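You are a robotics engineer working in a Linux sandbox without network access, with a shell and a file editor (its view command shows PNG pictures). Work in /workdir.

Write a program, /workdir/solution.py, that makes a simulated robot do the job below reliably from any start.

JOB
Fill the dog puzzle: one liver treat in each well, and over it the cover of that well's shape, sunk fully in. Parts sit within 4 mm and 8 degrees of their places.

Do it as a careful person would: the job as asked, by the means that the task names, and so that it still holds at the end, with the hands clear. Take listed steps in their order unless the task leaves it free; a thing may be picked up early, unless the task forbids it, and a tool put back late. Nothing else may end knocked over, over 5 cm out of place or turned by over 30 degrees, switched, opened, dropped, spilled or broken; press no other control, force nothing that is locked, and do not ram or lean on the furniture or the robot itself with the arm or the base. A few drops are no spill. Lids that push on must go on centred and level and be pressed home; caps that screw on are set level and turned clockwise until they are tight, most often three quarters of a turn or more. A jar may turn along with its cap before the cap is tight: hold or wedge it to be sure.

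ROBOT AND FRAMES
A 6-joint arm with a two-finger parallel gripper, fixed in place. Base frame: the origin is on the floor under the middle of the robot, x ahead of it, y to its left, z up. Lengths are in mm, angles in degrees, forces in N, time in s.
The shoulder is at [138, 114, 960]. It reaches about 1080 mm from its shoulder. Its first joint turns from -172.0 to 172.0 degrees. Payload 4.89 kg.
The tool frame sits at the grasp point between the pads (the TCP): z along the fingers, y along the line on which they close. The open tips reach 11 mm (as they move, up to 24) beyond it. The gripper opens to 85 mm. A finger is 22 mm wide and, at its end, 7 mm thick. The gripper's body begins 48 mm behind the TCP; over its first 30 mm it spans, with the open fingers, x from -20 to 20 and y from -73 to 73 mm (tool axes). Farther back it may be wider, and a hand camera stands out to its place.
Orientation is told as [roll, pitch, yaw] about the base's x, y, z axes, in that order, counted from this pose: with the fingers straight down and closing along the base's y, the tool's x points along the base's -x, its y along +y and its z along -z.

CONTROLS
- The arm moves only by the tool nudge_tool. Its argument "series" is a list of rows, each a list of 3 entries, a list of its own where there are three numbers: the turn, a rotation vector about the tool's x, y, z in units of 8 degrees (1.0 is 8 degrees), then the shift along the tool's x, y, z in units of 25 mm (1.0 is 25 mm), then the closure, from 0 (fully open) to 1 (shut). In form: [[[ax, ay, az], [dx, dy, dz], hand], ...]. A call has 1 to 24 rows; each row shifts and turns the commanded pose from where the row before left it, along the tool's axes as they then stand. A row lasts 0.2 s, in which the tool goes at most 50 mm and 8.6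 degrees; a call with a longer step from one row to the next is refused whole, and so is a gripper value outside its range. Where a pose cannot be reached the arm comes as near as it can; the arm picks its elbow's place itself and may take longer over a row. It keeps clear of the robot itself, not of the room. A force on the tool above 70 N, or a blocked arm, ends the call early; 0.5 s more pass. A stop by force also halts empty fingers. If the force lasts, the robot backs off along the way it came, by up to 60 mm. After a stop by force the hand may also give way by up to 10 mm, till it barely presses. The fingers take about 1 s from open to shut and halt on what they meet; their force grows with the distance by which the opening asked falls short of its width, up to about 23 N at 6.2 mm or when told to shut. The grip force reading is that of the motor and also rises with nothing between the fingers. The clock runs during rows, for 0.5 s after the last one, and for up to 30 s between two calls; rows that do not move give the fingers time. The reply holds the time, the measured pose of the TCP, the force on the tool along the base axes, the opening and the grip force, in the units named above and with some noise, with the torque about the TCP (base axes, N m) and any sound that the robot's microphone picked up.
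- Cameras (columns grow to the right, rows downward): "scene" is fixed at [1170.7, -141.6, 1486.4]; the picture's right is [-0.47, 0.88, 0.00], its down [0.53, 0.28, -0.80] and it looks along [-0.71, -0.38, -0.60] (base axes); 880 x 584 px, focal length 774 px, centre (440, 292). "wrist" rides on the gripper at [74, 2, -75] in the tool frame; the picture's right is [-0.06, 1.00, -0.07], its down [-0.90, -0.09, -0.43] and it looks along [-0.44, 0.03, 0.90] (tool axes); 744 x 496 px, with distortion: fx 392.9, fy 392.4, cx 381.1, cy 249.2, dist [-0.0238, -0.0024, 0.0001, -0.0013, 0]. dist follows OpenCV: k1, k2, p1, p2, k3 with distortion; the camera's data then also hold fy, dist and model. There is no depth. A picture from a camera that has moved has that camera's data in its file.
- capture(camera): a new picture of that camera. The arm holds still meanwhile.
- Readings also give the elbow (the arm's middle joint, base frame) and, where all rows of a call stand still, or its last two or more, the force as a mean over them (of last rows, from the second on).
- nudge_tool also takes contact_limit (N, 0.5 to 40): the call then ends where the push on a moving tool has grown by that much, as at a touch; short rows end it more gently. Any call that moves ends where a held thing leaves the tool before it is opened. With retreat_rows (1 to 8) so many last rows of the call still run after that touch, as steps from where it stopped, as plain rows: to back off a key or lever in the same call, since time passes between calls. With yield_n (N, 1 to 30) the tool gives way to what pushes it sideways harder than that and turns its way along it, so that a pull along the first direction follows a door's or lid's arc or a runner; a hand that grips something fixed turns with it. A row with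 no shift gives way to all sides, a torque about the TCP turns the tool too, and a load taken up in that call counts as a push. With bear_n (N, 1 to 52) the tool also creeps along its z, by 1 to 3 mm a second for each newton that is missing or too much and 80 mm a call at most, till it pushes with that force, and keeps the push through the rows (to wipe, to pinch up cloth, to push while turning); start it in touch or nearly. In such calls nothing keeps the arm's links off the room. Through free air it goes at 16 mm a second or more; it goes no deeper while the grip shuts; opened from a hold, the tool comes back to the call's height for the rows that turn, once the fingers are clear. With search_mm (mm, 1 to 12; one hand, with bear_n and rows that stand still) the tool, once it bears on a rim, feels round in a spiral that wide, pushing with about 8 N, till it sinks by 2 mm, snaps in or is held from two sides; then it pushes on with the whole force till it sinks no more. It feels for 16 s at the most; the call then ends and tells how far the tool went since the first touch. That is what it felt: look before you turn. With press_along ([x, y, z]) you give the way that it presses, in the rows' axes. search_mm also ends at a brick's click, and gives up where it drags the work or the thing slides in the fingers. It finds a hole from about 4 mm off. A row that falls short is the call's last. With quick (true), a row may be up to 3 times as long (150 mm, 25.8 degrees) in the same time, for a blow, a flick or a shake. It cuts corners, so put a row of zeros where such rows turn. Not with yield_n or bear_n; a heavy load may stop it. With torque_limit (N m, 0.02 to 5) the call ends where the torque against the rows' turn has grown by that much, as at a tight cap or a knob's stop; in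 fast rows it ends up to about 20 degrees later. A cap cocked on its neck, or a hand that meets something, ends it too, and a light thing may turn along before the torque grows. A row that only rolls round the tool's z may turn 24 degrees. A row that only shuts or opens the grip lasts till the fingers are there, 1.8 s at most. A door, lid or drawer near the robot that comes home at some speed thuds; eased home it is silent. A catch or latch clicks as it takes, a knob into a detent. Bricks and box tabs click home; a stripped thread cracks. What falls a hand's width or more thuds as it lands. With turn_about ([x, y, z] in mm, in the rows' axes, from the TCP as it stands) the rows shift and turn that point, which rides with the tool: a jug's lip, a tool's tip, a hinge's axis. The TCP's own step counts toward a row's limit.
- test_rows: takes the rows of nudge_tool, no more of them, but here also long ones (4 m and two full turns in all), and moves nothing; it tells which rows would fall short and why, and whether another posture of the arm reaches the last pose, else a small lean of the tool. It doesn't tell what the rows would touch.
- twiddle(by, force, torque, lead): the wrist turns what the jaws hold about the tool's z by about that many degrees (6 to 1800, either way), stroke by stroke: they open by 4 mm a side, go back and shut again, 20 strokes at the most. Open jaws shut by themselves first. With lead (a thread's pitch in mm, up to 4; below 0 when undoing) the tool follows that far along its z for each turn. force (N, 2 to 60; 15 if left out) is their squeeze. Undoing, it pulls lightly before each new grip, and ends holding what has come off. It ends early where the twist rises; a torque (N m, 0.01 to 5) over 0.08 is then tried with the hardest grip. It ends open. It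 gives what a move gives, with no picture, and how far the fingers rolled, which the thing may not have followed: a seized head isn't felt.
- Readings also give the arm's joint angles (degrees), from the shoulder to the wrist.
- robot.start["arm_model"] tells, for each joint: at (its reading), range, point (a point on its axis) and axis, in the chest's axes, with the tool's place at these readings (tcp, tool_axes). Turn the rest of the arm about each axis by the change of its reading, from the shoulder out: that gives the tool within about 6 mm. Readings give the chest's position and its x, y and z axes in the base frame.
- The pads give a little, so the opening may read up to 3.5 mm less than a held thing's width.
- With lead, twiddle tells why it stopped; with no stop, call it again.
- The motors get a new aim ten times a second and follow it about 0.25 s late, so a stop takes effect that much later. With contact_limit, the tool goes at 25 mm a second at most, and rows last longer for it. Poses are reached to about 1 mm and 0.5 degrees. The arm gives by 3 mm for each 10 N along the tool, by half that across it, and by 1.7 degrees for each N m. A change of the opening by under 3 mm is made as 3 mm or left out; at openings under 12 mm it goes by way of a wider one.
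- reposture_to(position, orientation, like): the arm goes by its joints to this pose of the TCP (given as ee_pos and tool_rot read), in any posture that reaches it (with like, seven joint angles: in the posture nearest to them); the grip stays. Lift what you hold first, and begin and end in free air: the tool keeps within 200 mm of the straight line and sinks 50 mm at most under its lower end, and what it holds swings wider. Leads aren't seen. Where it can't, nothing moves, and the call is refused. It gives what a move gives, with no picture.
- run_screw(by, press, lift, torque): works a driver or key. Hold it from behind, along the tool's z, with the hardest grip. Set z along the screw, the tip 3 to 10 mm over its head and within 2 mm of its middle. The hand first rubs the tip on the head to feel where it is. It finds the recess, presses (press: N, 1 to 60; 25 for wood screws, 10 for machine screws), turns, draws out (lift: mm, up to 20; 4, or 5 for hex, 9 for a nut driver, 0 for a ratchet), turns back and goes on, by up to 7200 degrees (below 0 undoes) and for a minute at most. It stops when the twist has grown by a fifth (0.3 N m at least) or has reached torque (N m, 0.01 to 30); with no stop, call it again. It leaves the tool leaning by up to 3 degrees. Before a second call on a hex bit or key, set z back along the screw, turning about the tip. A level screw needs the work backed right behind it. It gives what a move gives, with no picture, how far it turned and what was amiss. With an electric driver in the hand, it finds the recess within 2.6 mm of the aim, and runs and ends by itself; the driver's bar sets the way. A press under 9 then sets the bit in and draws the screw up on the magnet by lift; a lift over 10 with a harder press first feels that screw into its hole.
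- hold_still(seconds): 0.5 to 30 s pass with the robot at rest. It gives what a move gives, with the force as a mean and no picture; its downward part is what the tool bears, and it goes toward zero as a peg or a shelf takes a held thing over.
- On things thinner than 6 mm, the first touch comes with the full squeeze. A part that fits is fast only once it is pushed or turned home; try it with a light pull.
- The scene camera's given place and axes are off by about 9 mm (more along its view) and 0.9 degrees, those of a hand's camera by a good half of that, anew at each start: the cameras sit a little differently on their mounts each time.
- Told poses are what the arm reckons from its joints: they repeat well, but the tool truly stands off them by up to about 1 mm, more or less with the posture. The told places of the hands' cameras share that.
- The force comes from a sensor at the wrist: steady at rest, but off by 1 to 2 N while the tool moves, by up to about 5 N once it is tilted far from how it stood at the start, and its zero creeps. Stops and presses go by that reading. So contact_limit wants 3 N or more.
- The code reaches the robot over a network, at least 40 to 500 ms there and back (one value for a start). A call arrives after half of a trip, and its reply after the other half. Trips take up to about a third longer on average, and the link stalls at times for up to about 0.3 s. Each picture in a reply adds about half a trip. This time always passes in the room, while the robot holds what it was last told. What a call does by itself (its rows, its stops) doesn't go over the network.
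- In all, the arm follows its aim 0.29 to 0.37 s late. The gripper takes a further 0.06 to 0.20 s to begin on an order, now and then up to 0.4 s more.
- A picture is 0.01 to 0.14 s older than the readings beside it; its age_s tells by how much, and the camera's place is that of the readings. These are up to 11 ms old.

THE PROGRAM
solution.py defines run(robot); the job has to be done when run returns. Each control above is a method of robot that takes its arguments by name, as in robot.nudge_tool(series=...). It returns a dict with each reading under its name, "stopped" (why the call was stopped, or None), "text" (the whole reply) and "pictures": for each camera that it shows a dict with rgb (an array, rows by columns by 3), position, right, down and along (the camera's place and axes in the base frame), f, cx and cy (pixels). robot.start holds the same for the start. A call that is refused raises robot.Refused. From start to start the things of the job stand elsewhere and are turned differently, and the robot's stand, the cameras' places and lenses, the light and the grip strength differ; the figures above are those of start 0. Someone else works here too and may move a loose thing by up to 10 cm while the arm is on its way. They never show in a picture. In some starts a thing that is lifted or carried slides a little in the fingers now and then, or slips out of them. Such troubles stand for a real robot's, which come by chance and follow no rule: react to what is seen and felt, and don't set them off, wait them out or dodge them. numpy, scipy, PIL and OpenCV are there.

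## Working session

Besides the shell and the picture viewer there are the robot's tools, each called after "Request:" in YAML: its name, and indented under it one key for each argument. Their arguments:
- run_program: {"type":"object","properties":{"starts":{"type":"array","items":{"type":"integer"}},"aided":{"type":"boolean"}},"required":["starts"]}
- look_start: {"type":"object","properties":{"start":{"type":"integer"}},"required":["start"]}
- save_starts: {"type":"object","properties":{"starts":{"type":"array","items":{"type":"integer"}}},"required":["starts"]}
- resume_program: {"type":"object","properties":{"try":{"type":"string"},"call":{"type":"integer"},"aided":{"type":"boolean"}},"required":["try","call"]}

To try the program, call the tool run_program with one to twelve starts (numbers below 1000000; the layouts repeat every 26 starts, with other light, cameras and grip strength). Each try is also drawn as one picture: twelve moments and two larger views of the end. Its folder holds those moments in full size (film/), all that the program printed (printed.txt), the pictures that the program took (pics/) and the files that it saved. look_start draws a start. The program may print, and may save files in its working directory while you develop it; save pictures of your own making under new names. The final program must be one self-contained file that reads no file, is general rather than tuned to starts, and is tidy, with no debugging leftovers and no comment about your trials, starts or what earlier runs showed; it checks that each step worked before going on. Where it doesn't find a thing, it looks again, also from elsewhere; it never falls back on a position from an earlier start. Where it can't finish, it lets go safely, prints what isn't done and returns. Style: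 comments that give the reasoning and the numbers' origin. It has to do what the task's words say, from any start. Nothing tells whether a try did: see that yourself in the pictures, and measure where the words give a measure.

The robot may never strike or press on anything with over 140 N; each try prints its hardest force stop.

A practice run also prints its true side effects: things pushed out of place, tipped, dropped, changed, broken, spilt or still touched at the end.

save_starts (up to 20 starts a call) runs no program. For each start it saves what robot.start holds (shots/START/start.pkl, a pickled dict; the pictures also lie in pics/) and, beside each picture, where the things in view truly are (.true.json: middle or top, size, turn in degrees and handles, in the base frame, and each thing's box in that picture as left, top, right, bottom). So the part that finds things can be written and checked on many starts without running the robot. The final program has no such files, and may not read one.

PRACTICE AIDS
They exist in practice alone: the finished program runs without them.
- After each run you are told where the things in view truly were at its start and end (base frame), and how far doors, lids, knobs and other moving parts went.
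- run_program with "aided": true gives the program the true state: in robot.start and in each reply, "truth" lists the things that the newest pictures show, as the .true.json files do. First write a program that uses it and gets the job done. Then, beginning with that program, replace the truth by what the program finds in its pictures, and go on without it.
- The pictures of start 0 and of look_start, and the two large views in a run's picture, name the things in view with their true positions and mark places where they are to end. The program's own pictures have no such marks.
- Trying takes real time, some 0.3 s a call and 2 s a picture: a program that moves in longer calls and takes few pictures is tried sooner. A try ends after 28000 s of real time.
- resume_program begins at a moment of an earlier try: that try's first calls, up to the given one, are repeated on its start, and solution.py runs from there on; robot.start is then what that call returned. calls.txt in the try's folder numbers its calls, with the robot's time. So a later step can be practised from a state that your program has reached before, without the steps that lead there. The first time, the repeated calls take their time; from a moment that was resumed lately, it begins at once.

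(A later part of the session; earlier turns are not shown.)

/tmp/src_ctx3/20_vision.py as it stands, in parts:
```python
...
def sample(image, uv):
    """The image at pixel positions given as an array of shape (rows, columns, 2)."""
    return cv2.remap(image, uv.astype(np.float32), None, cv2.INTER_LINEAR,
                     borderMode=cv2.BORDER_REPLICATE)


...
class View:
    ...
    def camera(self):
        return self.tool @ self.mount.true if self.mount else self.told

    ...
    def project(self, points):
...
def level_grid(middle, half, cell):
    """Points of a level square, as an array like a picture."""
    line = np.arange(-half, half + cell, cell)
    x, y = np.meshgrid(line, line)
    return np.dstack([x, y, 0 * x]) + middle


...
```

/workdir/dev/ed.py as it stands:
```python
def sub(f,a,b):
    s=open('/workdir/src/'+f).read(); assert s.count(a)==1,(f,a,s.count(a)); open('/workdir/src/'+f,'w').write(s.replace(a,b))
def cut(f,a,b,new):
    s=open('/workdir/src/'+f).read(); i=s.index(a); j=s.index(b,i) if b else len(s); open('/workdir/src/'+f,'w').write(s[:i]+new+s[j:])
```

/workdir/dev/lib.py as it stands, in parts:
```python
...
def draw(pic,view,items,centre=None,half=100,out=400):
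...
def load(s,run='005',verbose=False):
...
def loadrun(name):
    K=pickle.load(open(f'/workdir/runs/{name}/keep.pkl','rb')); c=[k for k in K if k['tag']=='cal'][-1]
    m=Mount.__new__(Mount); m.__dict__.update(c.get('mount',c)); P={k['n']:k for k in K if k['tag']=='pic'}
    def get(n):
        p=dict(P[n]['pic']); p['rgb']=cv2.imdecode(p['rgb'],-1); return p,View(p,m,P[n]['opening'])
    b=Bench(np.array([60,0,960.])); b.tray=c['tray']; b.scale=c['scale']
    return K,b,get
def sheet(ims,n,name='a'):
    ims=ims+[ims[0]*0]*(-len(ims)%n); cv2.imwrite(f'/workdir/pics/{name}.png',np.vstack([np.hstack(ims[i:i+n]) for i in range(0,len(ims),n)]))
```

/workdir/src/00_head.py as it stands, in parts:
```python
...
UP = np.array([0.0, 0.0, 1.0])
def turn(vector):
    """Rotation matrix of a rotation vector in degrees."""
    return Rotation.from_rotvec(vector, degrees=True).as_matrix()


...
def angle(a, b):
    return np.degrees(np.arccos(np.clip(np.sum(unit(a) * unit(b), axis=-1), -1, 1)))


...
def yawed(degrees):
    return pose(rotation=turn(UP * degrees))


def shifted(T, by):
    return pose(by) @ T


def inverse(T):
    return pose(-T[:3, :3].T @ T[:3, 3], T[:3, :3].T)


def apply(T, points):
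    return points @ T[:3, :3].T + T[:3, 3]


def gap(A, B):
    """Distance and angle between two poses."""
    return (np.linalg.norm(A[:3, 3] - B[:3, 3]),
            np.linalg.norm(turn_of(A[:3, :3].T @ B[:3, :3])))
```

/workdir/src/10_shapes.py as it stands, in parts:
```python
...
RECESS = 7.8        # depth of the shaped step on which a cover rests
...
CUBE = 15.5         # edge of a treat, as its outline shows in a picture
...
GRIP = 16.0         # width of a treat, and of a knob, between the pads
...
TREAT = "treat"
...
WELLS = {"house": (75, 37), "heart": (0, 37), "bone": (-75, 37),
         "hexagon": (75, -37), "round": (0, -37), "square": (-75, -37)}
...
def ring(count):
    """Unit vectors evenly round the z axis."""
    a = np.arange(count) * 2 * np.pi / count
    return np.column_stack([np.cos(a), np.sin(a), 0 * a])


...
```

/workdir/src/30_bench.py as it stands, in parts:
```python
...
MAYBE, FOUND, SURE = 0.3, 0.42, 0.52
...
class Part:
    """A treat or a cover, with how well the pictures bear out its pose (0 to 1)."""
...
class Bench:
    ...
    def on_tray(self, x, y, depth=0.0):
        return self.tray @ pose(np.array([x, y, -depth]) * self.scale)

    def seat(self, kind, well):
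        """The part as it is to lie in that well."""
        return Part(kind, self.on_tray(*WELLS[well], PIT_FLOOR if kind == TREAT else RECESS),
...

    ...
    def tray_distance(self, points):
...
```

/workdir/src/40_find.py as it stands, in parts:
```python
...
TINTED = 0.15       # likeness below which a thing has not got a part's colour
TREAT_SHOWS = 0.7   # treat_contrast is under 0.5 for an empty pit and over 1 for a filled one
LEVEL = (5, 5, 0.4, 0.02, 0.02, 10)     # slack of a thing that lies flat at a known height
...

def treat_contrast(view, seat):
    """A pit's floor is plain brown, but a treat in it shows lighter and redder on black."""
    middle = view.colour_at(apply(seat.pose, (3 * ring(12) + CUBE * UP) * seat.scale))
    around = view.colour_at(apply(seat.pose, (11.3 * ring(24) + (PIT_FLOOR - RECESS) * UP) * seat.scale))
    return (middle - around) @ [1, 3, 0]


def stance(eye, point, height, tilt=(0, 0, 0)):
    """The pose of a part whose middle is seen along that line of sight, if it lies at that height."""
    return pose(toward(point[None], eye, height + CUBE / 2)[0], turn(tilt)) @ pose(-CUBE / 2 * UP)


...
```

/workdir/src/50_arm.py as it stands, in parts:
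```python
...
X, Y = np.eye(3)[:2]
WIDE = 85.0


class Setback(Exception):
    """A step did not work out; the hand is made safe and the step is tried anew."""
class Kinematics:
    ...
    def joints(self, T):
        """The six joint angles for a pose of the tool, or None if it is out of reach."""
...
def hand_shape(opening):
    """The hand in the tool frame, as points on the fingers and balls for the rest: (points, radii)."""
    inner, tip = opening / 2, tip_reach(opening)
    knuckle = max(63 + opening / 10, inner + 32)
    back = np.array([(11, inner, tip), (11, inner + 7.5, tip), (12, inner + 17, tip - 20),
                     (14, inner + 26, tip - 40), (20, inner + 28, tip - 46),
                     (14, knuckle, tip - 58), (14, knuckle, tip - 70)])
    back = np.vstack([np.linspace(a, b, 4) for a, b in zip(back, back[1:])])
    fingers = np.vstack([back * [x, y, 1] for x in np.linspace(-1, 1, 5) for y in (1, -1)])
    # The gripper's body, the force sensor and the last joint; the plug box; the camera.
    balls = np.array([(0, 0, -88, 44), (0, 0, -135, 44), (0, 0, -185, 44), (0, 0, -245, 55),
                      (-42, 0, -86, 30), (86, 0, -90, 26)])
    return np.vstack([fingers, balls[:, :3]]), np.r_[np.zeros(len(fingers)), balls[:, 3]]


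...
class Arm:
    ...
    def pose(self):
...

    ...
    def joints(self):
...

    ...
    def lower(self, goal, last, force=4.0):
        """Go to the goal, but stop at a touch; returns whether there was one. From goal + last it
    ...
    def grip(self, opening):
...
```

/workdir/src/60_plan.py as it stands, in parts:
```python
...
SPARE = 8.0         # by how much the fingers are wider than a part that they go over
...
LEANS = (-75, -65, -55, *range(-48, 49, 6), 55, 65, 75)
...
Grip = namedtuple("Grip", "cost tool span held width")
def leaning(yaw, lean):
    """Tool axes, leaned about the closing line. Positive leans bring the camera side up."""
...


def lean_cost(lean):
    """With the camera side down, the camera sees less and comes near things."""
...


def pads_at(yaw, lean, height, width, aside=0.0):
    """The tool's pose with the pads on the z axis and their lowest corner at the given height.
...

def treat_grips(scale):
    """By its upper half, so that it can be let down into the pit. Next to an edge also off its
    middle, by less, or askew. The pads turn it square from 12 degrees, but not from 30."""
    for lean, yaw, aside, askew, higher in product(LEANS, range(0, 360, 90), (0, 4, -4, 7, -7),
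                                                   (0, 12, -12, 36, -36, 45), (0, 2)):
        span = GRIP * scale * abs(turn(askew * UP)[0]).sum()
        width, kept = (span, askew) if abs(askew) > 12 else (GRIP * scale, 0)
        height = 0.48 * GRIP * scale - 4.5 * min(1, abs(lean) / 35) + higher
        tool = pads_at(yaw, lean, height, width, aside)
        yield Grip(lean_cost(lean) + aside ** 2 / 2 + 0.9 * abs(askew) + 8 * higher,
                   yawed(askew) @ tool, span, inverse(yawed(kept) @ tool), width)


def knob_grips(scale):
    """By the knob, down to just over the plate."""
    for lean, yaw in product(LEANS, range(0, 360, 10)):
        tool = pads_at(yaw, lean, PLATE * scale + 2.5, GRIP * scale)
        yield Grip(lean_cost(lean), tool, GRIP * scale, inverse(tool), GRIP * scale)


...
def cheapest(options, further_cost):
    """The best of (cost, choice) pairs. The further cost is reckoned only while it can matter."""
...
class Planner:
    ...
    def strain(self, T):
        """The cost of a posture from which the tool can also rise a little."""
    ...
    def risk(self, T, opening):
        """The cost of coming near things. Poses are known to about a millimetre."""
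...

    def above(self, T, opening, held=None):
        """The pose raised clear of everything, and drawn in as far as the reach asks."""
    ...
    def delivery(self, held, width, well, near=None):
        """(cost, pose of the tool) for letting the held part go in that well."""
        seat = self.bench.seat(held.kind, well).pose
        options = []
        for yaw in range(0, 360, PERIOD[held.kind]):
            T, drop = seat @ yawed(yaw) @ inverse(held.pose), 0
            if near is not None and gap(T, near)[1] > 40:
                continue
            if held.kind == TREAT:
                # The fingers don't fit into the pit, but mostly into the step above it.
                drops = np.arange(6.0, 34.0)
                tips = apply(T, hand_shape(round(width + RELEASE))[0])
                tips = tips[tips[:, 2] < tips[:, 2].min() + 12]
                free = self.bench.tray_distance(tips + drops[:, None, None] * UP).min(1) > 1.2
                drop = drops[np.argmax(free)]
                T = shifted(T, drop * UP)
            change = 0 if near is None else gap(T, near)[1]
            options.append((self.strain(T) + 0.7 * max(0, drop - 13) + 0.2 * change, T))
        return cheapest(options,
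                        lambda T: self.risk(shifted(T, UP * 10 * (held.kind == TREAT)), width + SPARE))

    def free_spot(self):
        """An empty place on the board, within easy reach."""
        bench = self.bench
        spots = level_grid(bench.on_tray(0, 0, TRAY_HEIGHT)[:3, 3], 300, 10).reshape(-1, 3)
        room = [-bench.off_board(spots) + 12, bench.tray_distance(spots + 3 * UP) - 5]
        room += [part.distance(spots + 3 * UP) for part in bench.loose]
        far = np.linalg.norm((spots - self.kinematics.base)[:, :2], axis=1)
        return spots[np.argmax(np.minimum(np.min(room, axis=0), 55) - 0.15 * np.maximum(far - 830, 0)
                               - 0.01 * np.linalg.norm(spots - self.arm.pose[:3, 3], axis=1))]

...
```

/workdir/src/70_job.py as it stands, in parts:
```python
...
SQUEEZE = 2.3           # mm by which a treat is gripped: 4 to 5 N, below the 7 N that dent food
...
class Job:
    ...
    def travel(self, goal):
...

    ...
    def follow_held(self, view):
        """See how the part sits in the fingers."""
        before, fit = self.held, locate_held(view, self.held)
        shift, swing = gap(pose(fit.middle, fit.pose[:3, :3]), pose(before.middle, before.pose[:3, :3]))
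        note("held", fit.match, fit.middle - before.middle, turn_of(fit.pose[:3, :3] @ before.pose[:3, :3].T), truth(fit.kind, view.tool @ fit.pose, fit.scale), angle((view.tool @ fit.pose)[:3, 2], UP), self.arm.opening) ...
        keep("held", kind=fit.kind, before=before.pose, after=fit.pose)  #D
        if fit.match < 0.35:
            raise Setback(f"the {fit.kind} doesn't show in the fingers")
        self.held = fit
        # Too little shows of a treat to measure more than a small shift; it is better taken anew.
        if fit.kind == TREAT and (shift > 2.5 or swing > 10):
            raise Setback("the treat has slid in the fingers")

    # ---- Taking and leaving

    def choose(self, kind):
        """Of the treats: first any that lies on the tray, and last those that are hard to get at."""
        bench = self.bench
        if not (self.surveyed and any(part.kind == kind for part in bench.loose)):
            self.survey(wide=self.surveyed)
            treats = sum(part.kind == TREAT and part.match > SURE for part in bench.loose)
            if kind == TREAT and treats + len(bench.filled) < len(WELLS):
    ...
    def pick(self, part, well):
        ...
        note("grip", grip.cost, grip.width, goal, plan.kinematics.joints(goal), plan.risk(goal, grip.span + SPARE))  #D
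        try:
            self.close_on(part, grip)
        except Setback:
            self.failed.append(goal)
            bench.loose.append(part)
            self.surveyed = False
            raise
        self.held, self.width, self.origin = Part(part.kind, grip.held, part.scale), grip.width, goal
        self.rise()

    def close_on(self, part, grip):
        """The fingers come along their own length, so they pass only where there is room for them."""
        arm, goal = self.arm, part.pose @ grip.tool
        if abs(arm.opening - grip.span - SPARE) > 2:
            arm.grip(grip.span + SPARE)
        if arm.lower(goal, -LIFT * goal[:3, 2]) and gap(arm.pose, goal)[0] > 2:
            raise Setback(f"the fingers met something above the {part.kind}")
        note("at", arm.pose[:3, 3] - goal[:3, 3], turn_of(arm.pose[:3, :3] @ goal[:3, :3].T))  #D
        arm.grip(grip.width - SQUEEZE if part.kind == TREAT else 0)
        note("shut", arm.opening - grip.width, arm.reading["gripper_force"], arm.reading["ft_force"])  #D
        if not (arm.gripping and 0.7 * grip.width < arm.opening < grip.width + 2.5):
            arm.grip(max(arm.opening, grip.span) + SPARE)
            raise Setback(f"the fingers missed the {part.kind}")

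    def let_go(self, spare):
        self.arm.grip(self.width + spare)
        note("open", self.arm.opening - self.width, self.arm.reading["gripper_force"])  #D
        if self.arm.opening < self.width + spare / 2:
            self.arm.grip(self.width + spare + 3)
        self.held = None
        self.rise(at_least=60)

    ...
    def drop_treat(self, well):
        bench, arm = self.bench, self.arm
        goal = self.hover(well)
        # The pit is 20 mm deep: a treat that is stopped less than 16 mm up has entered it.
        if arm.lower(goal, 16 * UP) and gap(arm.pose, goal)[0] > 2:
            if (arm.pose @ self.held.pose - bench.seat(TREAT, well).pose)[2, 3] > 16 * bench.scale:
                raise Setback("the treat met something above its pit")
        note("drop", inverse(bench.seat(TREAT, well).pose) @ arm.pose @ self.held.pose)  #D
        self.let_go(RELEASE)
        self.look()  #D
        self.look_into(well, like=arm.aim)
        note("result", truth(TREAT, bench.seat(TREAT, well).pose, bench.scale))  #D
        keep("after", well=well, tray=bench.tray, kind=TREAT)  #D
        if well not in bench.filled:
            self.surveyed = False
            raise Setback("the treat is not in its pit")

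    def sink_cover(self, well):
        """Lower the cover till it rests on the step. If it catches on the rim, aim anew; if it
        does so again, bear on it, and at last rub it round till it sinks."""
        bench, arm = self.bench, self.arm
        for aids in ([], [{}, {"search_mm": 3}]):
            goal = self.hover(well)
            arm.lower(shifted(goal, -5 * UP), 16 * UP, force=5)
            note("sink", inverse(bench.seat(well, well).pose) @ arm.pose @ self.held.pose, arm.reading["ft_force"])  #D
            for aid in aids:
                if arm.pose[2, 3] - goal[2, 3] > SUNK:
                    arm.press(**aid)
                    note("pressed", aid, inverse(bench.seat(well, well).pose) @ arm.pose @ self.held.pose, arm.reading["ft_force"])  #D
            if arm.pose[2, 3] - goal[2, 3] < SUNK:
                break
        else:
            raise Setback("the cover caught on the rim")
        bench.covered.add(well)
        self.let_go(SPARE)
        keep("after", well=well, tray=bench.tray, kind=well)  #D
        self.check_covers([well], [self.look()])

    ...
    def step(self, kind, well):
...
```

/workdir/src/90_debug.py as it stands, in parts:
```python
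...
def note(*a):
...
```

```bash
cd /workdir
python3 - <<'E'
exec(open('dev/ed.py').read())
cut('60_plan.py','def treat_grips','def knob_grips','''def treat_grips(scale):
    """By its top third, so that it can be let far down into the pit. Next to an edge also off its
    middle, or askew: the pads turn it square from 12 degrees, but not from 30."""
    for lean, yaw, aside, askew in product(LEANS, range(0, 360, 90), (0, 4, -4, 7, -7),
                                           (0, 12, -12, 36, -36, 45)):
        span = GRIP * scale * abs(turn(askew * UP)[0]).sum()
        width, kept = (span, askew) if abs(askew) > 12 else (GRIP * scale, 0)
        tool = pads_at(yaw, lean, GRIP * scale - 5 - 6 * min(1, abs(lean) / 35), width, aside)
        yield Grip(lean_cost(lean) + abs(aside) ** 3 / 14 + 0.9 * abs(askew),
                   yawed(askew) @ tool, span, inverse(yawed(kept) @ tool), width)


''')
sub('60_plan.py','''                # The fingers don't fit into the pit, but mostly into the step above it.
                drops = np.arange(6.0, 34.0)''','''                # The fingers don't fit into the pit, but mostly into the step above it. The
                # farther the treat falls, the more it bounces.
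                drops = np.arange(6, 34, 0.5)''')
sub('60_plan.py','.min(1) > 1.2','.min(1) > 0.9')
sub('60_plan.py','''            options.append((self.strain(T) + 0.7 * max(0, drop - 13) + 0.2 * change, T))''','''            options.append((self.strain(T) + 1.5 * max(0, drop - 11) + 0.2 * change + edge_on, T))''')
sub('60_plan.py','''        seat = self.bench.seat(held.kind, well).pose
        options = []
''','''        seat, options = self.bench.seat(held.kind, well).pose, []
        # A cover that the camera sees nearly edge-on can't be measured in the fingers.
        edge_on = 2 * max(0, angle(CAMERA - held.middle, held.pose[:3, 2]) - 55) * (held.kind != TREAT)
''')
sub('50_arm.py','(86, 0, -90, 26)','(*CAMERA, 26)')
sub('50_arm.py','WIDE = 85.0\n','WIDE = 85.0\nCAMERA = np.array([86, 0, -90])     # the middle of the hand camera\'s body, in the tool frame\n')
cut('70_job.py','        if fit.match < 0.35:','    # ---- Taking','''        # Too little shows of a treat to measure more than a small shift; it is better taken anew.
        if fit.kind == TREAT and (fit.match < FOUND or shift > 3 or swing > 10):
            raise Setback("the treat has slid in the fingers")
        # A pale cover fades against the tray; then what was seen before counts for more.
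        if fit.match > min(SURE, max(0.85 * before.match, MAYBE + 0.05)):
            self.held = fit

''')
sub('70_job.py','''        self.held, self.width, self.origin = Part(part.kind, grip.held, part.scale), grip.width, goal
''','''        self.held = Part(part.kind, grip.held, part.scale, match=0)
        self.width, self.origin = grip.width, goal
''')
cut('70_job.py','        arm.grip(grip.width - SQUEEZE','    def let_go','''        # A treat is closed on in steps, lest one that lies otherwise than thought be crushed.
        steps = (grip.span + 2.5, grip.width - SQUEEZE, grip.width - SQUEEZE - 3.2)
        for opening in steps if part.kind == TREAT else [0]:
            arm.grip(opening)
            note("shut", arm.opening - grip.width, arm.reading["gripper_force"], arm.reading["ft_force"])  #D
            if arm.gripping:
                break
        if not (arm.gripping and 0.7 * grip.width < arm.opening < 1.08 * grip.width):
            arm.grip(max(arm.opening, grip.span) + SPARE)
            raise Setback(f"the fingers missed the {part.kind}")

''')
sub('70_job.py','''        """Lower the cover till it rests on the step. If it catches on the rim, aim anew; if it
        does so again, bear on it, and at last rub it round till it sinks."""''','''        """Lower the cover till it rests on the step, and bear on it if it catches. If it stays
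        up, aim anew; the second time it is also rubbed round till it sinks."""''')
sub('70_job.py','([], [{}, {"search_mm": 3}])','([{}], [{}, {"search_mm": 3}])')
E
cat > dev/x_stress.py <<'E'

# practice only: let each part fall once, somewhere on its way
_hover, _done = Job.hover, set()
def _bad_hover(self, well):
    key = (self.held.kind, well)
    if key not in _done and (self.held.kind != TREAT or well in ("heart", "hexagon", "square")):
        _done.add(key); rng = np.random.default_rng(int(abs(self.bench.tray[0, 3])) // 20 * 100 + len(_done)); arm = self.arm
        goal = self.plan.delivery(self.held, self.width, well)[1]; start = arm.aim
        T = start if goal is None or goal is False else shifted(start, rng.choice([0, 0.5, 0.8]) * (goal - start)[:3, 3] * [1, 1, 0])
        T = self.plan.above(shifted(T, rng.uniform(0, 30) * UP) @ pose(rotation=turn([0, 0 if self.held.kind == TREAT else rng.choice([0, 30, 50]), 0])), arm.opening, self.held)
        if self.arm.kinematics.joints(T) is not None: self.travel(T)
        note("FALL", key, T); arm.grip(60); arm.grip(0); raise Setback("let fall")
    return _hover(self, well)
Job.hover = _bad_hover
_print = print
def print(*a, **k):
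    if "file" in k or not str(a[0]).startswith("Setback"): _print(*a, **k)
E
./build.sh dev dev/x_stress.py
```

```text
1784 solution.py
```

Request:
run_program:
  starts: [2,4]
  aided: true

```text
start 2: the program ran to its end; ended at 979 s after 468 calls; force stops 0; side effects: none; picture: runs/015_start2/film.png
truly, at the start (base frame, mm): dog puzzle middle [564.0, -558.0, 782.0], turned -179.0 degrees; liver treat middle [632.0, -402.0, 774.0], turned 27.0 degrees; liver treat middle [775.0, -528.0, 774.0], turned -24.0 degrees; liver treat middle [445.0, -437.0, 774.0], turned -48.0 degrees; liver treat middle [502.0, -421.0, 774.0], turned 4.0 degrees; liver treat middle [551.0, -454.0, 774.0], turned 44.0 degrees; liver treat middle [586.0, -403.0, 774.0], turned -23.0 degrees; bone cover middle [269.0, -475.0, 774.0], turned 43.0 degrees; heart cover middle [817.0, -455.0, 768.0], turned -47.0 degrees; house cover middle [398.0, -691.0, 780.0], turned -151.0 degrees; square cover middle [841.0, -590.0, 768.0], turned -102.0 degrees; round cover middle [300.0, -612.0, 774.0], turned -39.0 degrees; hexagon cover middle [704.0, -316.0, 768.0], turned -26.0 degrees; treat board middle [556.0, -533.0, 760.0], turned -170.0 degrees; orange half middle [159.0, -652.0, 781.0], turned -27.0 degrees; orange half middle [123.0, -594.0, 781.0], turned -27.0 degrees
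truly, at the end (base frame, mm): dog puzzle middle [564.0, -558.0, 782.0], turned -179.0 degrees; bone cover middle [634.0, -592.0, 804.0], turned 2.0 degrees; heart cover middle [564.0, -591.0, 804.0], turned -178.0 degrees; house cover middle [494.0, -598.0, 804.0], turned -179.0 degrees; square cover middle [634.0, -523.0, 804.0], turned 1.0 degrees; round cover middle [563.0, -524.0, 804.0], turned -26.0 degrees; hexagon cover middle [493.0, -526.0, 804.0], turned -59.0 degrees; treat board middle [556.0, -533.0, 760.0], turned -170.0 degrees; orange half middle [159.0, -652.0, 781.0], turned -27.0 degrees; orange half middle [123.0, -594.0, 781.0], turned -27.0 degrees; fruit plate middle [124.0, -633.0, 765.0], turned -27.0 degrees
truly, parts that move: wire bail turns from 0 (shut) to 115 (open) degrees: 0 at the start, 0 to 0 on the way, 0 at the end
Done: each well holds a treat and is closed by its cover.

start 4: the program ran to its end; ended at 1073 s after 503 calls; force stops 0; side effects: none; picture: runs/015_start4/film.png
truly, at the start (base frame, mm): dog puzzle middle [401.0, -790.0, 790.0], turned 176.0 degrees; liver treat middle [628.0, -794.0, 781.0], turned -54.0 degrees; liver treat middle [480.0, -626.0, 781.0], turned -10.0 degrees; liver treat middle [461.0, -674.0, 781.0], turned 89.0 degrees; liver treat middle [324.0, -609.0, 781.0], turned -65.0 degrees; liver treat middle [269.0, -573.0, 769.0], turned 169.0 degrees; liver treat middle [415.0, -623.0, 781.0], turned -15.0 degrees; bone cover middle [206.0, -585.0, 788.0], turned 18.0 degrees; heart cover middle [211.0, -702.0, 788.0], turned 35.0 degrees; house cover middle [166.0, -795.0, 788.0], turned 165.0 degrees; square cover middle [624.0, -733.0, 788.0],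 turned -86.0 degrees; round cover middle [620.0, -866.0, 788.0], turned -149.0 degrees; hexagon cover middle [608.0, -586.0, 776.0], turned 26.0 degrees; cup of rice middle [-179.0, -755.0, 786.0], turned -58.0 degrees; cream jug middle [-236.0, -883.0, 833.0], turned 146.0 degrees; orange half middle [-35.0, -754.0, 788.0], turned -141.0 degrees
truly, at the end (base frame, mm): dog puzzle middle [401.0, -790.0, 790.0], turned 176.0 degrees; bone cover middle [478.0, -836.0, 815.0], turned -4.0 degrees; heart cover middle [399.0, -828.0, 815.0], turned 177.0 degrees; house cover middle [318.0, -828.0, 815.0], turned 177.0 degrees; square cover middle [484.0, -757.0, 815.0], turned -94.0 degrees; round cover middle [404.0, -751.0, 815.0], turned -148.0 degrees; hexagon cover middle [324.0, -745.0, 815.0], turned -4.0 degrees; cup of rice middle [-179.0, -755.0, 786.0], turned -58.0 degrees; cream jug middle [-236.0, -883.0, 833.0], turned 146.0 degrees; orange half middle [-35.0, -754.0, 788.0], turned -141.0 degrees; orange half middle [-10.0, -689.0, 788.0], turned -141.0 degrees; fruit plate middle [-4.0, -729.0, 771.0], turned -141.0 degrees; orange half middle [33.0, -743.0, 788.0], turned -141.0 degrees; walnut middle [-322.0, -670.0, 783.0], turned 28.0 degrees; walnut middle [-321.0, -629.0, 783.0], turned 148.0 degrees; juice glass middle [-20.0, -1011.0, 812.0], turned 171.0 degrees
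truly, parts that move: wire bail turns from 0 (shut) to 115 (open) degrees: 0 at the start, 0 to 0 on the way, 0 at the end; citrus press lever turns from -6 (shut) to 100 (open) degrees: 100 at the start, 100 to 100 on the way, 100 at the end
Done: each well holds a treat and is closed by its cover.
```

```bash
cd /workdir && cat > dev/s.sh <<'E'
#!/bin/sh
# short digest of runs
for r in "$@"; do echo "== $r"; grep -hE "^ *[0-9]+ c[0-9]+ p[0-9]+ (FALL|pressed|SETBACK|odd|END|CRASH|refind|grip ([6-9][0-9]|1[0-9][0-9])\.)" /workdir/runs/$r/log.txt | sed 's/^ *[0-9]* //; s/SETBACK/!/; s/\(\.[0-9]\)0 /\1 /g' | cut -c1-90; echo drops $(grep -hE " (drop|result) " /workdir/runs/$r/log.txt | awk '$4=="drop"{printf "%s:",$7} $4=="result"{printf "%s,%s ",$(NF-1),$NF}'); echo sinks $(grep -h " sink " /workdir/runs/$r/log.txt | awk '{printf "%s ",$7}'); done
E
chmod +x dev/s.sh; dev/s.sh 015_start2 015_start4
```

```text
== 015_start2
c54 p21 FALL [treat heart] <572.3 -499.5 876.9 y-23.3 t0.1>
c56 p21 ! let fall 0.00
c117 p41 FALL [treat hexagon] <520.4 -501.2 858.2 y117.6 t0.1>
c119 p41 ! let fall 0.00
c181 p61 FALL [treat square] <548.6 -450.8 859.2 y134.3 t0.1>
c183 p61 ! let fall 0.00
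c225 p75 FALL [house house] <444.9 -638.9 877.0 y99.1 t32.5>
c227 p75 ! let fall 0.00
c269 p90 FALL [heart heart] <690.5 -523.5 879.5 y-126.5 t12.8>
c271 p90 ! let fall 0.00
c310 p104 FALL [bone bone] <264.1 -476.2 904.4 y134.6 t46.8>
c312 p104 ! let fall 0.00
c349 p117 FALL [hexagon hexagon] <534.6 -483.7 896.3 y-106.1 t29.6>
c351 p117 ! let fall 0.00
c393 p132 FALL [round round] <293.6 -612.5 902.8 y35.1 t7.5>
c395 p132 ! let fall 0.00
c432 p145 FALL [square square] <646.9 -482.9 900.2 y148.1 t31.4>
c434 p145 ! let fall 0.00
c468 p158 END 1117.17 187.21
drops 11.4:dy1,t0 11.2:dy-7,t0 9.4:dy-1,t0 10.7:dy1,t0 10.2:dy10,t0 9.6:dy-2,t0
sinks 1.6 -0.2 -0.3 -1.1 -0.5 -0.7
== 015_start4
c54 p21 FALL [treat heart] <414.6 -623.4 868.7 y-15.3 t0.1>
c56 p21 ! let fall 0.00
c108 p39 ! the treat is not in its pit 19.20
c138 p51 FALL [treat hexagon] <323.8 -718.3 891.6 y24.9 t0.2>
c140 p51 ! let fall 0.00
c158 p59 ! the treat already lies in a well 24.70
c186 p67 FALL [treat square] <441.4 -715.7 889.2 y79.6 t0.1>
c188 p67 ! let fall 0.00
c229 p81 FALL [house house] <290.1 -816.6 876.8 y25.0 t11.8>
c231 p81 ! let fall 0.00
c274 p96 FALL [heart heart] <210.3 -700.5 900.9 y15.2 t49.7>
c276 p96 ! let fall 0.00
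c313 p109 FALL [bone bone] <204.9 -584.4 904.4 y-3.1 t61.8>
c315 p109 ! let fall 0.00
c380 p136 FALL [hexagon hexagon] <456.7 -652.0 901.7 y156.5 t37.5>
c382 p136 ! let fall 0.00
c419 p149 FALL [round round] <443.4 -769.7 913.1 y-42.3 t86.4>
c421 p149 ! let fall 0.00
c462 p164 FALL [square square] <507.7 -742.9 904.2 y102.0 t0.3>
c464 p164 ! let fall 0.00
c503 p179 END 1193.5 184.47
drops 18.7:dy-16,t0 13.0:dy-1,t0 14.1:dy7,t0 10.2:dy2,t0 10.3:dy-2,t0
sinks 0.9 0.9 0.4 0.1 -0.5 0.7
```

```bash
cd /workdir && f=runs/015_start4/log.txt; grep -B12 "not in its pit" $f | cut -c1-140; grep -E " p1[4-6] " $f | grep -vE "track|shut" | cut -c1-140; grep -A12 "FALL \[bone" $f | cut -c1-200 | tail -11; grep -c "survey True" runs/015_start*/log.txt
```

```text
 201 c97 p35 shut -0.67 5.80 [-0.50 -0.40 0.10]
 203 c98 p35 deliver bone 10.04 <478.2 -832.9 825.4 y86.2 t18.0>
 206 c100 p36 held 0.90 [-0.49 0.02 0.08] [0.00 0.16 0.00] TRUE [1.00 0.40 0.80] dy-0 t0 0.33 16.40
 206 c100 p36 track 0.88 <0.1 0.4 0.5 y-0.0 t0.0>
 206 c100 p36 pit bone -0.08 TRUE [-77.90 5.60 0.20] dy-1 t0
 209 c102 p37 held 0.93 [-0.11 0.02 0.22] [0.00 0.08 0.00] TRUE [0.10 1.00 1.10] dy-0 t0 0.41 16.40
 209 c102 p37 track 0.73 <-0.5 -0.0 -0.5 y-0.1 t0.0>
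 213 c103 p37 drop <0.1 -0.1 14.1 y179.8 t0.1>
 215 c104 p37 open 2.13 0.00
 219 c108 p39 track 0.88 <0.2 0.1 0.2 y0.1 t0.0>
 219 c108 p39 pit bone 0.69 TRUE [0.80 1.70 0.50] dy7 t0
 219 c108 p39 result TRUE [0.80 1.70 0.50] dy7 t0
 219 c108 p39 SETBACK the treat is not in its pit 19.20
  68 c28 p14 part treat 0.89 0.89 0.73 <479.2 -625.9 771.3 y80.3 t0.0> TRUE [0.80 -0.10 1.20] dy-0 t0
  71 c30 p15 part treat 0.90 0.90 0.74 <479.2 -626.0 771.6 y169.9 t0.0> TRUE [0.80 0.00 0.90] dy0 t0
  71 c30 p15 grip 4.57 17.07 <483.1 -626.7 807.5 y-10.1 t0.0> [-66.18 46.56 74.57 121.13 90.00 123.94] 0.00
  76 c31 p15 at [0.69 0.31 0.05] [0.12 0.08 -0.18]
  81 c34 p15 deliver house 2.22 <322.6 -824.8 824.5 y-3.9 t0.0>
  84 c36 p16 held 0.92 [-0.50 -0.00 -0.35] [-0.00 0.10 0.00] TRUE [-0.20 0.00 0.20] dy-0 t0 0.09 16.40
  84 c36 p16 pit house 0.18 TRUE [-54.20 18.30 92.70] dy-0 t0
 687 c328 p115 track 0.80 <-0.2 -0.2 -0.2 y-0.0 t0.0>
 687 c328 p115 survey False [<398.2 -745.5 771.2 y171.1 t0.1> [262.00 134.00]] [bon 0.68 [0.30 -0.80 -0.50] dy-0 t22] [rou 0.71 [0.30 0.60 1.50] dy0 t0] [squ 0.76 [-0.00 -0.50 1.60] dy-0 t0] [tre 0.59
 701 c331 p116 part bone 0.76 0.76 0.46 <223.6 -577.1 771.2 y16.0 t21.5> TRUE [0.50 -0.70 -0.10] dy-0 t22
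 704 c333 p117 part bone 0.72 0.70 0.89 <223.6 -577.1 771.5 y16.0 t21.2> TRUE [0.30 -0.50 -0.40] dy0 t22
 704 c333 p117 grip 6.00 17.07 <224.9 -562.5 809.8 y1.4 t22.7> [-90.47 26.72 124.21 172.07 81.57 91.28] 0.00
 710 c334 p117 at [0.12 0.03 0.32] [0.17 0.23 0.14]
 712 c335 p117 shut -0.17 25.60 [0.00 -0.10 -0.30]
 714 c336 p117 deliver bone 4.18 <477.2 -834.6 839.0 y-23.9 t12.0>
 717 c338 p118 held 0.62 [0.18 0.33 1.00] [-0.15 0.03 0.04] TRUE [0.30 0.20 0.60] dy-0 t1 0.22 16.90
 717 c338 p118 track 0.88 <0.3 0.2 0.1 y0.1 t0.0>
 717 c338 p118 pit bone 1.06 TRUE [0.70 1.30 0.90] dy7 t0
runs/015_start2/log.txt:0
runs/015_start4/log.txt:1
```

```bash
cd /workdir && grep " survey " runs/015_start4/log.txt | sed 's/\[-\?[0-9.]* -\?[0-9.]* -\?[0-9.]*\] dy[-0-9]* t[0-9]*//g; s/\[<.*\]\] \[h/[h/' | cut -c1-170 | tail -7; cd dev; cat > t_pit3.py <<'E'
from lib import *
import os
S=pickle.load(open('pits.pkl','rb')) if os.path.exists('pits.pkl') else {}
for r in sys.argv[1:]:
    K,b,get=loadrun(r); P={k['n']:k for k in K if k['tag']=='pic'}
    for k in K:
        if k['tag']=='pit':
            b.tray=k['tray']; p,v=get(k['n']); seat=b.seat(TREAT,k['well'])
            g=apply(b.on_tray(*WELLS[k['well']],11),level_grid(np.zeros(3),20,0.4)[:101,:101]*b.scale)
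            f=any(t['name']=='liver treat' and np.linalg.norm(t['centre']-seat.middle)<9 for t in P[k['n']]['truth']) if P[k['n']]['truth'] else k['filled']
            S[r,k['n']]=dict(rgb=sample(p['rgb'],v.project(g)),col=sample(v.colour,v.project(g)),f=f,c=treat_contrast(v,seat),well=k['well'],slant=angle(v.camera[:3,3]-seat.middle,UP))
pickle.dump(S,open('pits.pkl','wb'))
F=sorted((s for s in S.values() if s['f']),key=lambda s:s['c']); E=sorted((s for s in S.values() if not s['f']),key=lambda s:-s['c']); print(len(F),len(E),max(s['slant'] for s in F+E))
ims=[]
for s in F[:10]+E[:10]:
    im=cv2.resize((255*np.clip(s['rgb'][...,::-1]/s['rgb'].max(),0,1)**0.6).astype(np.uint8),(130,130)); cv2.putText(im,'%.2f %.0f'%(s['c'],s['slant']),(3,12),0,.45,(0,0,0)); ims.append(im)
sheet(ims,10)
E
python3 t_pit3.py 010_start1 010_start3 010_start5 011_start3 011_start6 015_start2 015_start4
```

```text
 500 c244 p87 survey False [hou 0.68 ] [hea 0.76 ] [bon 0.68 ] [rou 0.69 ] [squ 0.77 ] [tre 0.58 ] [tre 0.36 ] [tre 0.30 ] [tre 0.30 ]
 602 c289 p102 survey False [hea 0.67 ] [bon 0.68 ] [rou 0.70 ] [squ 0.77 ] [tre 0.58 ] [tre 0.36 ] [tre 0.31 ] [tre 0.30 ] [tre 0.30 ]
 687 c328 p115 survey False [<398.2 -745.5 771.2 y171.1 t0.1> [262.00 134.00]] [bon 0.68 ] [rou 0.71 ] [squ 0.76 ] [tre 0.59 ] [tre 0.45 ] [tre 0.37 ] [tre 0.30 ] [tre 0.
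 780 c372 p134 survey True [hex 0.76 ] [rou 0.73 ] [squ 0.77 ] [tre 0.40 ]
 846 c396 p142 survey False [hex 0.73 ] [rou 0.70 ] [squ 0.77 ] [tre 0.55 ] [tre 0.36 ]
 921 c434 p155 survey False [<398.4 -745.4 770.9 y170.7 t0.1> [262.00 134.00]] [rou 0.73 ] [squ 0.78 ] [tre 0.41 ] [tre 0.36 ]
1012 c477 p170 survey False [<396.8 -745.2 771.3 y170.6 t0.1> [262.00 134.00]] [squ 0.68 ] [tre 0.36 ] [tre 0.32 ]
97 56 22.809640372317354
```

View /workdir/pics/a.png

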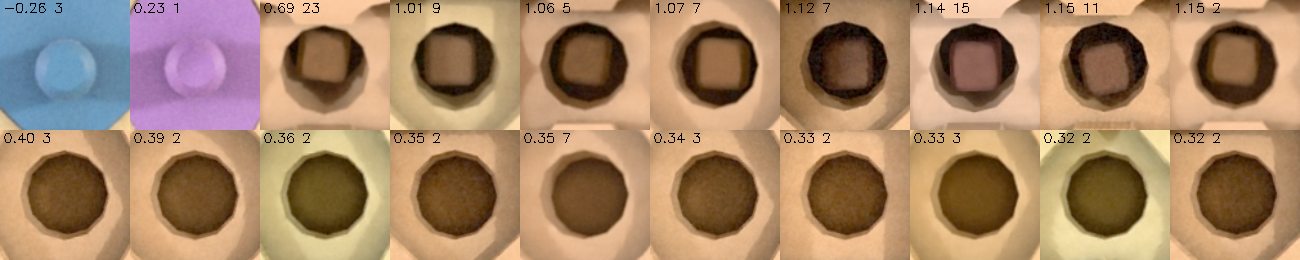

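```bash
cd /workdir/dev; python3 - <<'E'
from lib import *
S=[s for s in pickle.load(open('pits.pkl','rb')).values() if not(s['f'] and s['c']<.3)]
def at(s,P): return sample(s['col'],(P[None,:,:2]+20)/.4)[0]
for r in (10.5,11.3):
  for q in (50,30,15):
    for w in ([1,3,0],[1,1.5,0]):
        c=np.array([np.median(at(s,3*ring(12))@w)-np.percentile(at(s,r*ring(24))@w,q) for s in S]); f=np.array([s['f'] for s in S]); print(r,q,w,np.sort(c[f])[:3],np.sort(c[~f])[-3:])
K,b,get=loadrun('015_start4'); ims=[]
for n in range(82,88):
    p,v=get(n); im=draw(p,v,[]); cv2.circle(im,tuple(v.project(np.array([608,-586,776.])).astype(int).tolist()),50,(0,255,0),2); ims.append(cv2.resize(im,None,fx=.5,fy=.5))
sheet(ims,3)
E
```

```text
10.5 50 [1, 3, 0] [0.82 1.16 1.17] [0.38 0.39 0.39]
10.5 50 [1, 1.5, 0] [0.66 0.83 0.89] [0.31 0.31 0.32]
10.5 30 [1, 3, 0] [1.06 1.37 1.41] [0.43 0.43 0.45]
10.5 30 [1, 1.5, 0] [0.83 1.03 1.05] [0.34 0.35 0.37]
10.5 15 [1, 3, 0] [1.5  1.53 1.54] [0.48 0.53 0.58]
10.5 15 [1, 1.5, 0] [1.11 1.12 1.13] [0.37 0.41 0.45]
11.3 50 [1, 3, 0] [0.77 1.11 1.11] [0.39 0.4  0.4 ]
11.3 50 [1, 1.5, 0] [0.61 0.8  0.81] [0.33 0.34 0.34]
11.3 30 [1, 3, 0] [1.07 1.31 1.32] [0.45 0.46 0.47]
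11.3 30 [1, 1.5, 0] [0.86 0.98 1.02] [0.36 0.38 0.38]
11.3 15 [1, 3, 0] [1.32 1.36 1.45] [0.51 0.52 0.55]
11.3 15 [1, 1.5, 0] [1.04 1.04 1.09] [0.39 0.39 0.4 ]
```

View /workdir/pics/a.png

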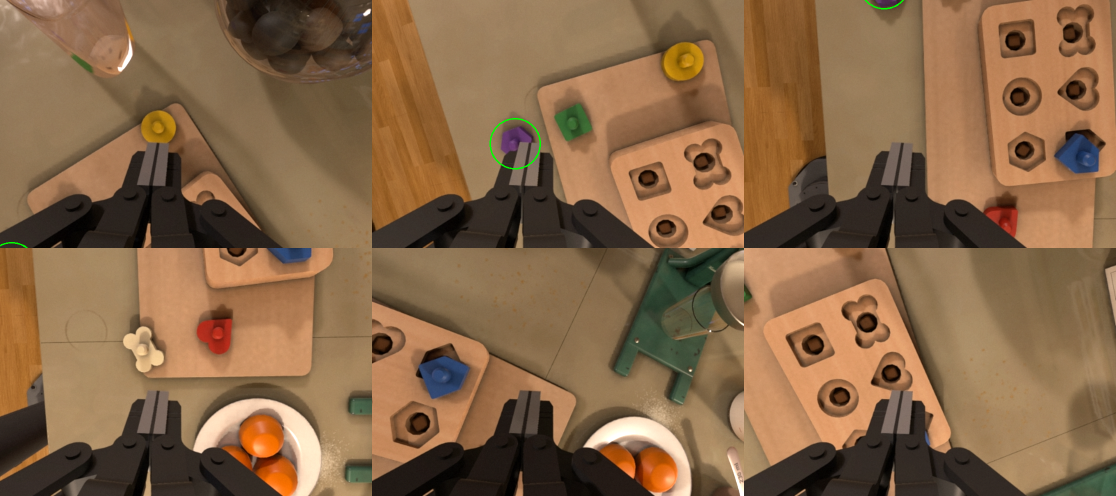

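```bash
cd /workdir && python3 - <<'E'
exec(open('dev/ed.py').read())
sub('40_find.py','TREAT_SHOWS = 0.7   # treat_contrast is under 0.5 for an empty pit and over 1 for a filled one','TREAT_SHOWS = 0.95  # treat_contrast is about 0.4 for an empty pit and 1.7 for a filled one')
cut('40_find.py','def treat_contrast','def stance(','''def treat_contrast(view, seat):
    """A pit's floor is plain brown, but a treat in it shows lighter and redder on black. Only the
    darkest of the ring round it counts, since a slanting view also shows the lit wall there."""
    middle, around = (sample(view.colour, view.project(apply(seat.pose, points[None] * seat.scale)))
                      for points in (3 * ring(12) + CUBE * UP, 10.5 * ring(24) + (CUBE + 2) * UP))
    return np.median(middle @ [1, 3, 0]) - np.percentile(around @ [1, 3, 0], 15)


''')
sub('60_plan.py','''                free = self.bench.tray_distance(tips + drops[:, None, None] * UP).min(1) > 0.9
                drop = drops[np.argmax(free)]''','''                room = self.bench.tray_distance(tips + drops[:, None, None] * UP).min(1)
                drop = drops[np.argmax(room > (1.1 if near is None else 0.4))] + 0.5''')
sub('60_plan.py','drop - 11)','drop - 11.5)')
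sub('70_job.py','''        bench = self.bench
        spots = [''','''        bench = self.bench
        self.arm.grip(WIDE)         # out of the middle of the picture
        spots = [''')
cut('70_job.py','        # The pit is 20 mm deep','        note("drop"','''        if arm.lower(goal, 16 * UP) and gap(arm.pose, goal)[0] > 2:
            if (arm.pose @ self.held.pose)[2, 3] > bench.on_tray(0, 0, RECESS + 1)[2, 3]:
                raise Setback("the treat met something above its pit")
''')
E
cat > dev/x_flip.py <<'E'

# practice only: let each cover fall once, upside down
_hover, _pick, _done, _grips = Job.hover, Job.pick, set(), grips
def _bad_pick(self, part, well):
    global grips
    if part.kind != TREAT and well not in _done:
        grips = lambda k, s: [g._replace(cost=abs(angle(g.held[:3, 2], X) - 135)) for g in knob_grips(s)]
    try: _pick(self, part, well)
    finally: grips = _grips
def _bad_hover(self, well):
    if well not in _done and self.held.kind != TREAT:
        _done.add(well); arm = self.arm; b = self.bench; n = len(_done) + int(abs(b.tray[0, 3])) // 50
        spot = b.on_tray(-60, 0)[:3, 3] + 25 * UP if n % 6 == 0 else self.origin[:3, 3] * 0.8 + 0.2 * b.tray[:3, 3] + 15 * UP if n % 2 else self.plan.free_spot() + 50 * UP
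        opts = [pose(spot, leaning(y, l)) @ pose(-self.held.middle) for y in range(0, 360, 20) for l in range(-90, 91, 10)]
        opts = [(abs(angle((T @ self.held.pose)[:3, 2], UP) - (95 if n % 5 == 0 else 130)), self.plan.above(T, 20, self.held)) for T in opts]
        T = cheapest(opts, lambda T: 0.2 * self.plan.strain(T) + self.plan.risk(T, 60))[1]
        self.travel(T); note("FALL", well, T, angle((T @ self.held.pose)[:3, 2], UP)); arm.grip(80); arm.grip(0); raise Setback("let fall")
    return _hover(self, well)
Job.hover, Job.pick = _bad_hover, _bad_pick
_into = Job.look_into
def _fake(self, well, like=None):
    v = _into(self, well, like); self.bench.filled.add(well); return v
Job.look_into = _fake
_init = Job.__init__
def _i(self, robot): _init(self, robot); self.bench.filled = set(WELLS)
Job.__init__ = _i
_print = print
def print(*a, **k):
    if "file" in k or not str(a[0]).startswith("Setback"): _print(*a, **k)
E
./build.sh dev dev/x_flip.py
```

```text
1797 solution.py
```

Request:
run_program:
  starts: [7,8]
  aided: true

```text
start 7: the program ran to its end; ended at 661 s after 293 calls; force stops 0; side effects: none; picture: runs/016_start7/film.png
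truly, at the start (base frame, mm): dog puzzle middle [565.0, -552.0, 788.0], turned -174.0 degrees; liver treat middle [805.0, -513.0, 780.0], turned 95.0 degrees; liver treat middle [434.0, -461.0, 780.0], turned 22.0 degrees; liver treat middle [553.0, -419.0, 780.0], turned -97.0 degrees; liver treat middle [494.0, -396.0, 767.0], turned 176.0 degrees; liver treat middle [386.0, -606.0, 780.0], turned -95.0 degrees; liver treat middle [334.0, -574.0, 780.0], turned 160.0 degrees; bone cover middle [368.0, -405.0, 782.0], turned 150.0 degrees; heart cover middle [796.0, -434.0, 786.0], turned 20.0 degrees; house cover middle [478.0, -713.0, 774.0], turned -118.0 degrees; square cover middle [782.0, -655.0, 786.0], turned -74.0 degrees; round cover middle [396.0, -537.0, 786.0], turned -158.0 degrees; hexagon cover middle [766.0, -346.0, 774.0], turned 85.0 degrees; treat board middle [576.0, -540.0, 766.0], turned -178.0 degrees
truly, at the end (base frame, mm): dog puzzle middle [565.0, -552.0, 788.0], turned -174.0 degrees; liver treat middle [805.0, -513.0, 780.0], turned 95.0 degrees; liver treat middle [434.0, -461.0, 780.0], turned 22.0 degrees; liver treat middle [553.0, -419.0, 780.0], turned -97.0 degrees; liver treat middle [494.0, -396.0, 767.0], turned 176.0 degrees; liver treat middle [386.0, -606.0, 780.0], turned -95.0 degrees; liver treat middle [334.0, -574.0, 780.0], turned 160.0 degrees; bone cover middle [642.0, -581.0, 811.0], turned -174.0 degrees; heart cover middle [569.0, -587.0, 811.0], turned -174.0 degrees; house cover middle [497.0, -600.0, 811.0], turned -174.0 degrees; square cover middle [634.0, -510.0, 811.0], turned 96.0 degrees; round cover middle [561.0, -517.0, 811.0], turned -171.0 degrees; hexagon cover middle [489.0, -525.0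, 811.0], turned -54.0 degrees; treat board middle [576.0, -540.0, 766.0], turned -178.0 degrees
truly, parts that move: wire bail turns from 0 (shut) to 115 (open) degrees: 0 at the start, 0 to 0 on the way, 0 at the end
Done: each well holds a treat and is closed by its cover.

start 8: the program ran to its end; ended at 1250 s after 475 calls; force stops 0; side effects: none; picture: runs/016_start8/film.png
truly, at the start (base frame, mm): dog puzzle middle [455.0, -706.0, 791.0], turned 168.0 degrees; liver treat middle [639.0, -539.0, 770.0], turned -30.0 degrees; liver treat middle [442.0, -510.0, 770.0], turned -134.0 degrees; liver treat middle [440.0, -574.0, 782.0], turned 81.0 degrees; liver treat middle [395.0, -507.0, 770.0], turned -158.0 degrees; liver treat middle [349.0, -497.0, 770.0], turned 152.0 degrees; liver treat middle [555.0, -529.0, 770.0], turned -91.0 degrees; bone cover middle [288.0, -556.0, 790.0], turned 165.0 degrees; heart cover middle [709.0, -695.0, 790.0], turned -5.0 degrees; house cover middle [225.0, -738.0, 790.0], turned 79.0 degrees; square cover middle [659.0, -751.0, 790.0], turned -142.0 degrees; round cover middle [265.0, -614.0, 790.0], turned 86.0 degrees; hexagon cover middle [722.0, -591.0, 790.0], turned -175.0 degrees; treat board middle [486.0, -668.0, 768.0], turned 170.0 degrees
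truly, at the end (base frame, mm): dog puzzle middle [455.0, -706.0, 791.0], turned 168.0 degrees; liver treat middle [639.0, -539.0, 770.0], turned -30.0 degrees; liver treat middle [442.0, -510.0, 770.0], turned -134.0 degrees; liver treat middle [440.0, -574.0, 782.0], turned 81.0 degrees; liver treat middle [395.0, -507.0, 770.0], turned -158.0 degrees; liver treat middle [349.0, -497.0, 770.0], turned 152.0 degrees; liver treat middle [555.0, -529.0, 770.0], turned -91.0 degrees; bone cover middle [523.0, -761.0, 816.0], turned 168.0 degrees; heart cover middle [626.0, -676.0, 791.0], turned -100.0 degrees; house cover middle [369.0, -730.0, 816.0], turned 168.0 degrees; square cover middle [272.0, -677.0, 797.0], turned 80.0 degrees; round cover middle [463.0, -669.0, 816.0], turned -133.0 degrees; hexagon cover middle [387.0, -652.0, 816.0], turned 48.0 degrees; treat board middle [486.0, -668.0, 768.0], turned 170.0 degrees
truly, parts that move: wire bail turns from 0 (shut) to 115 (open) degrees: 0 at the start, 0 to 0 on the way, 0 at the end
Not done: the cover of the heart well.
Not done: the cover of the square well.
```

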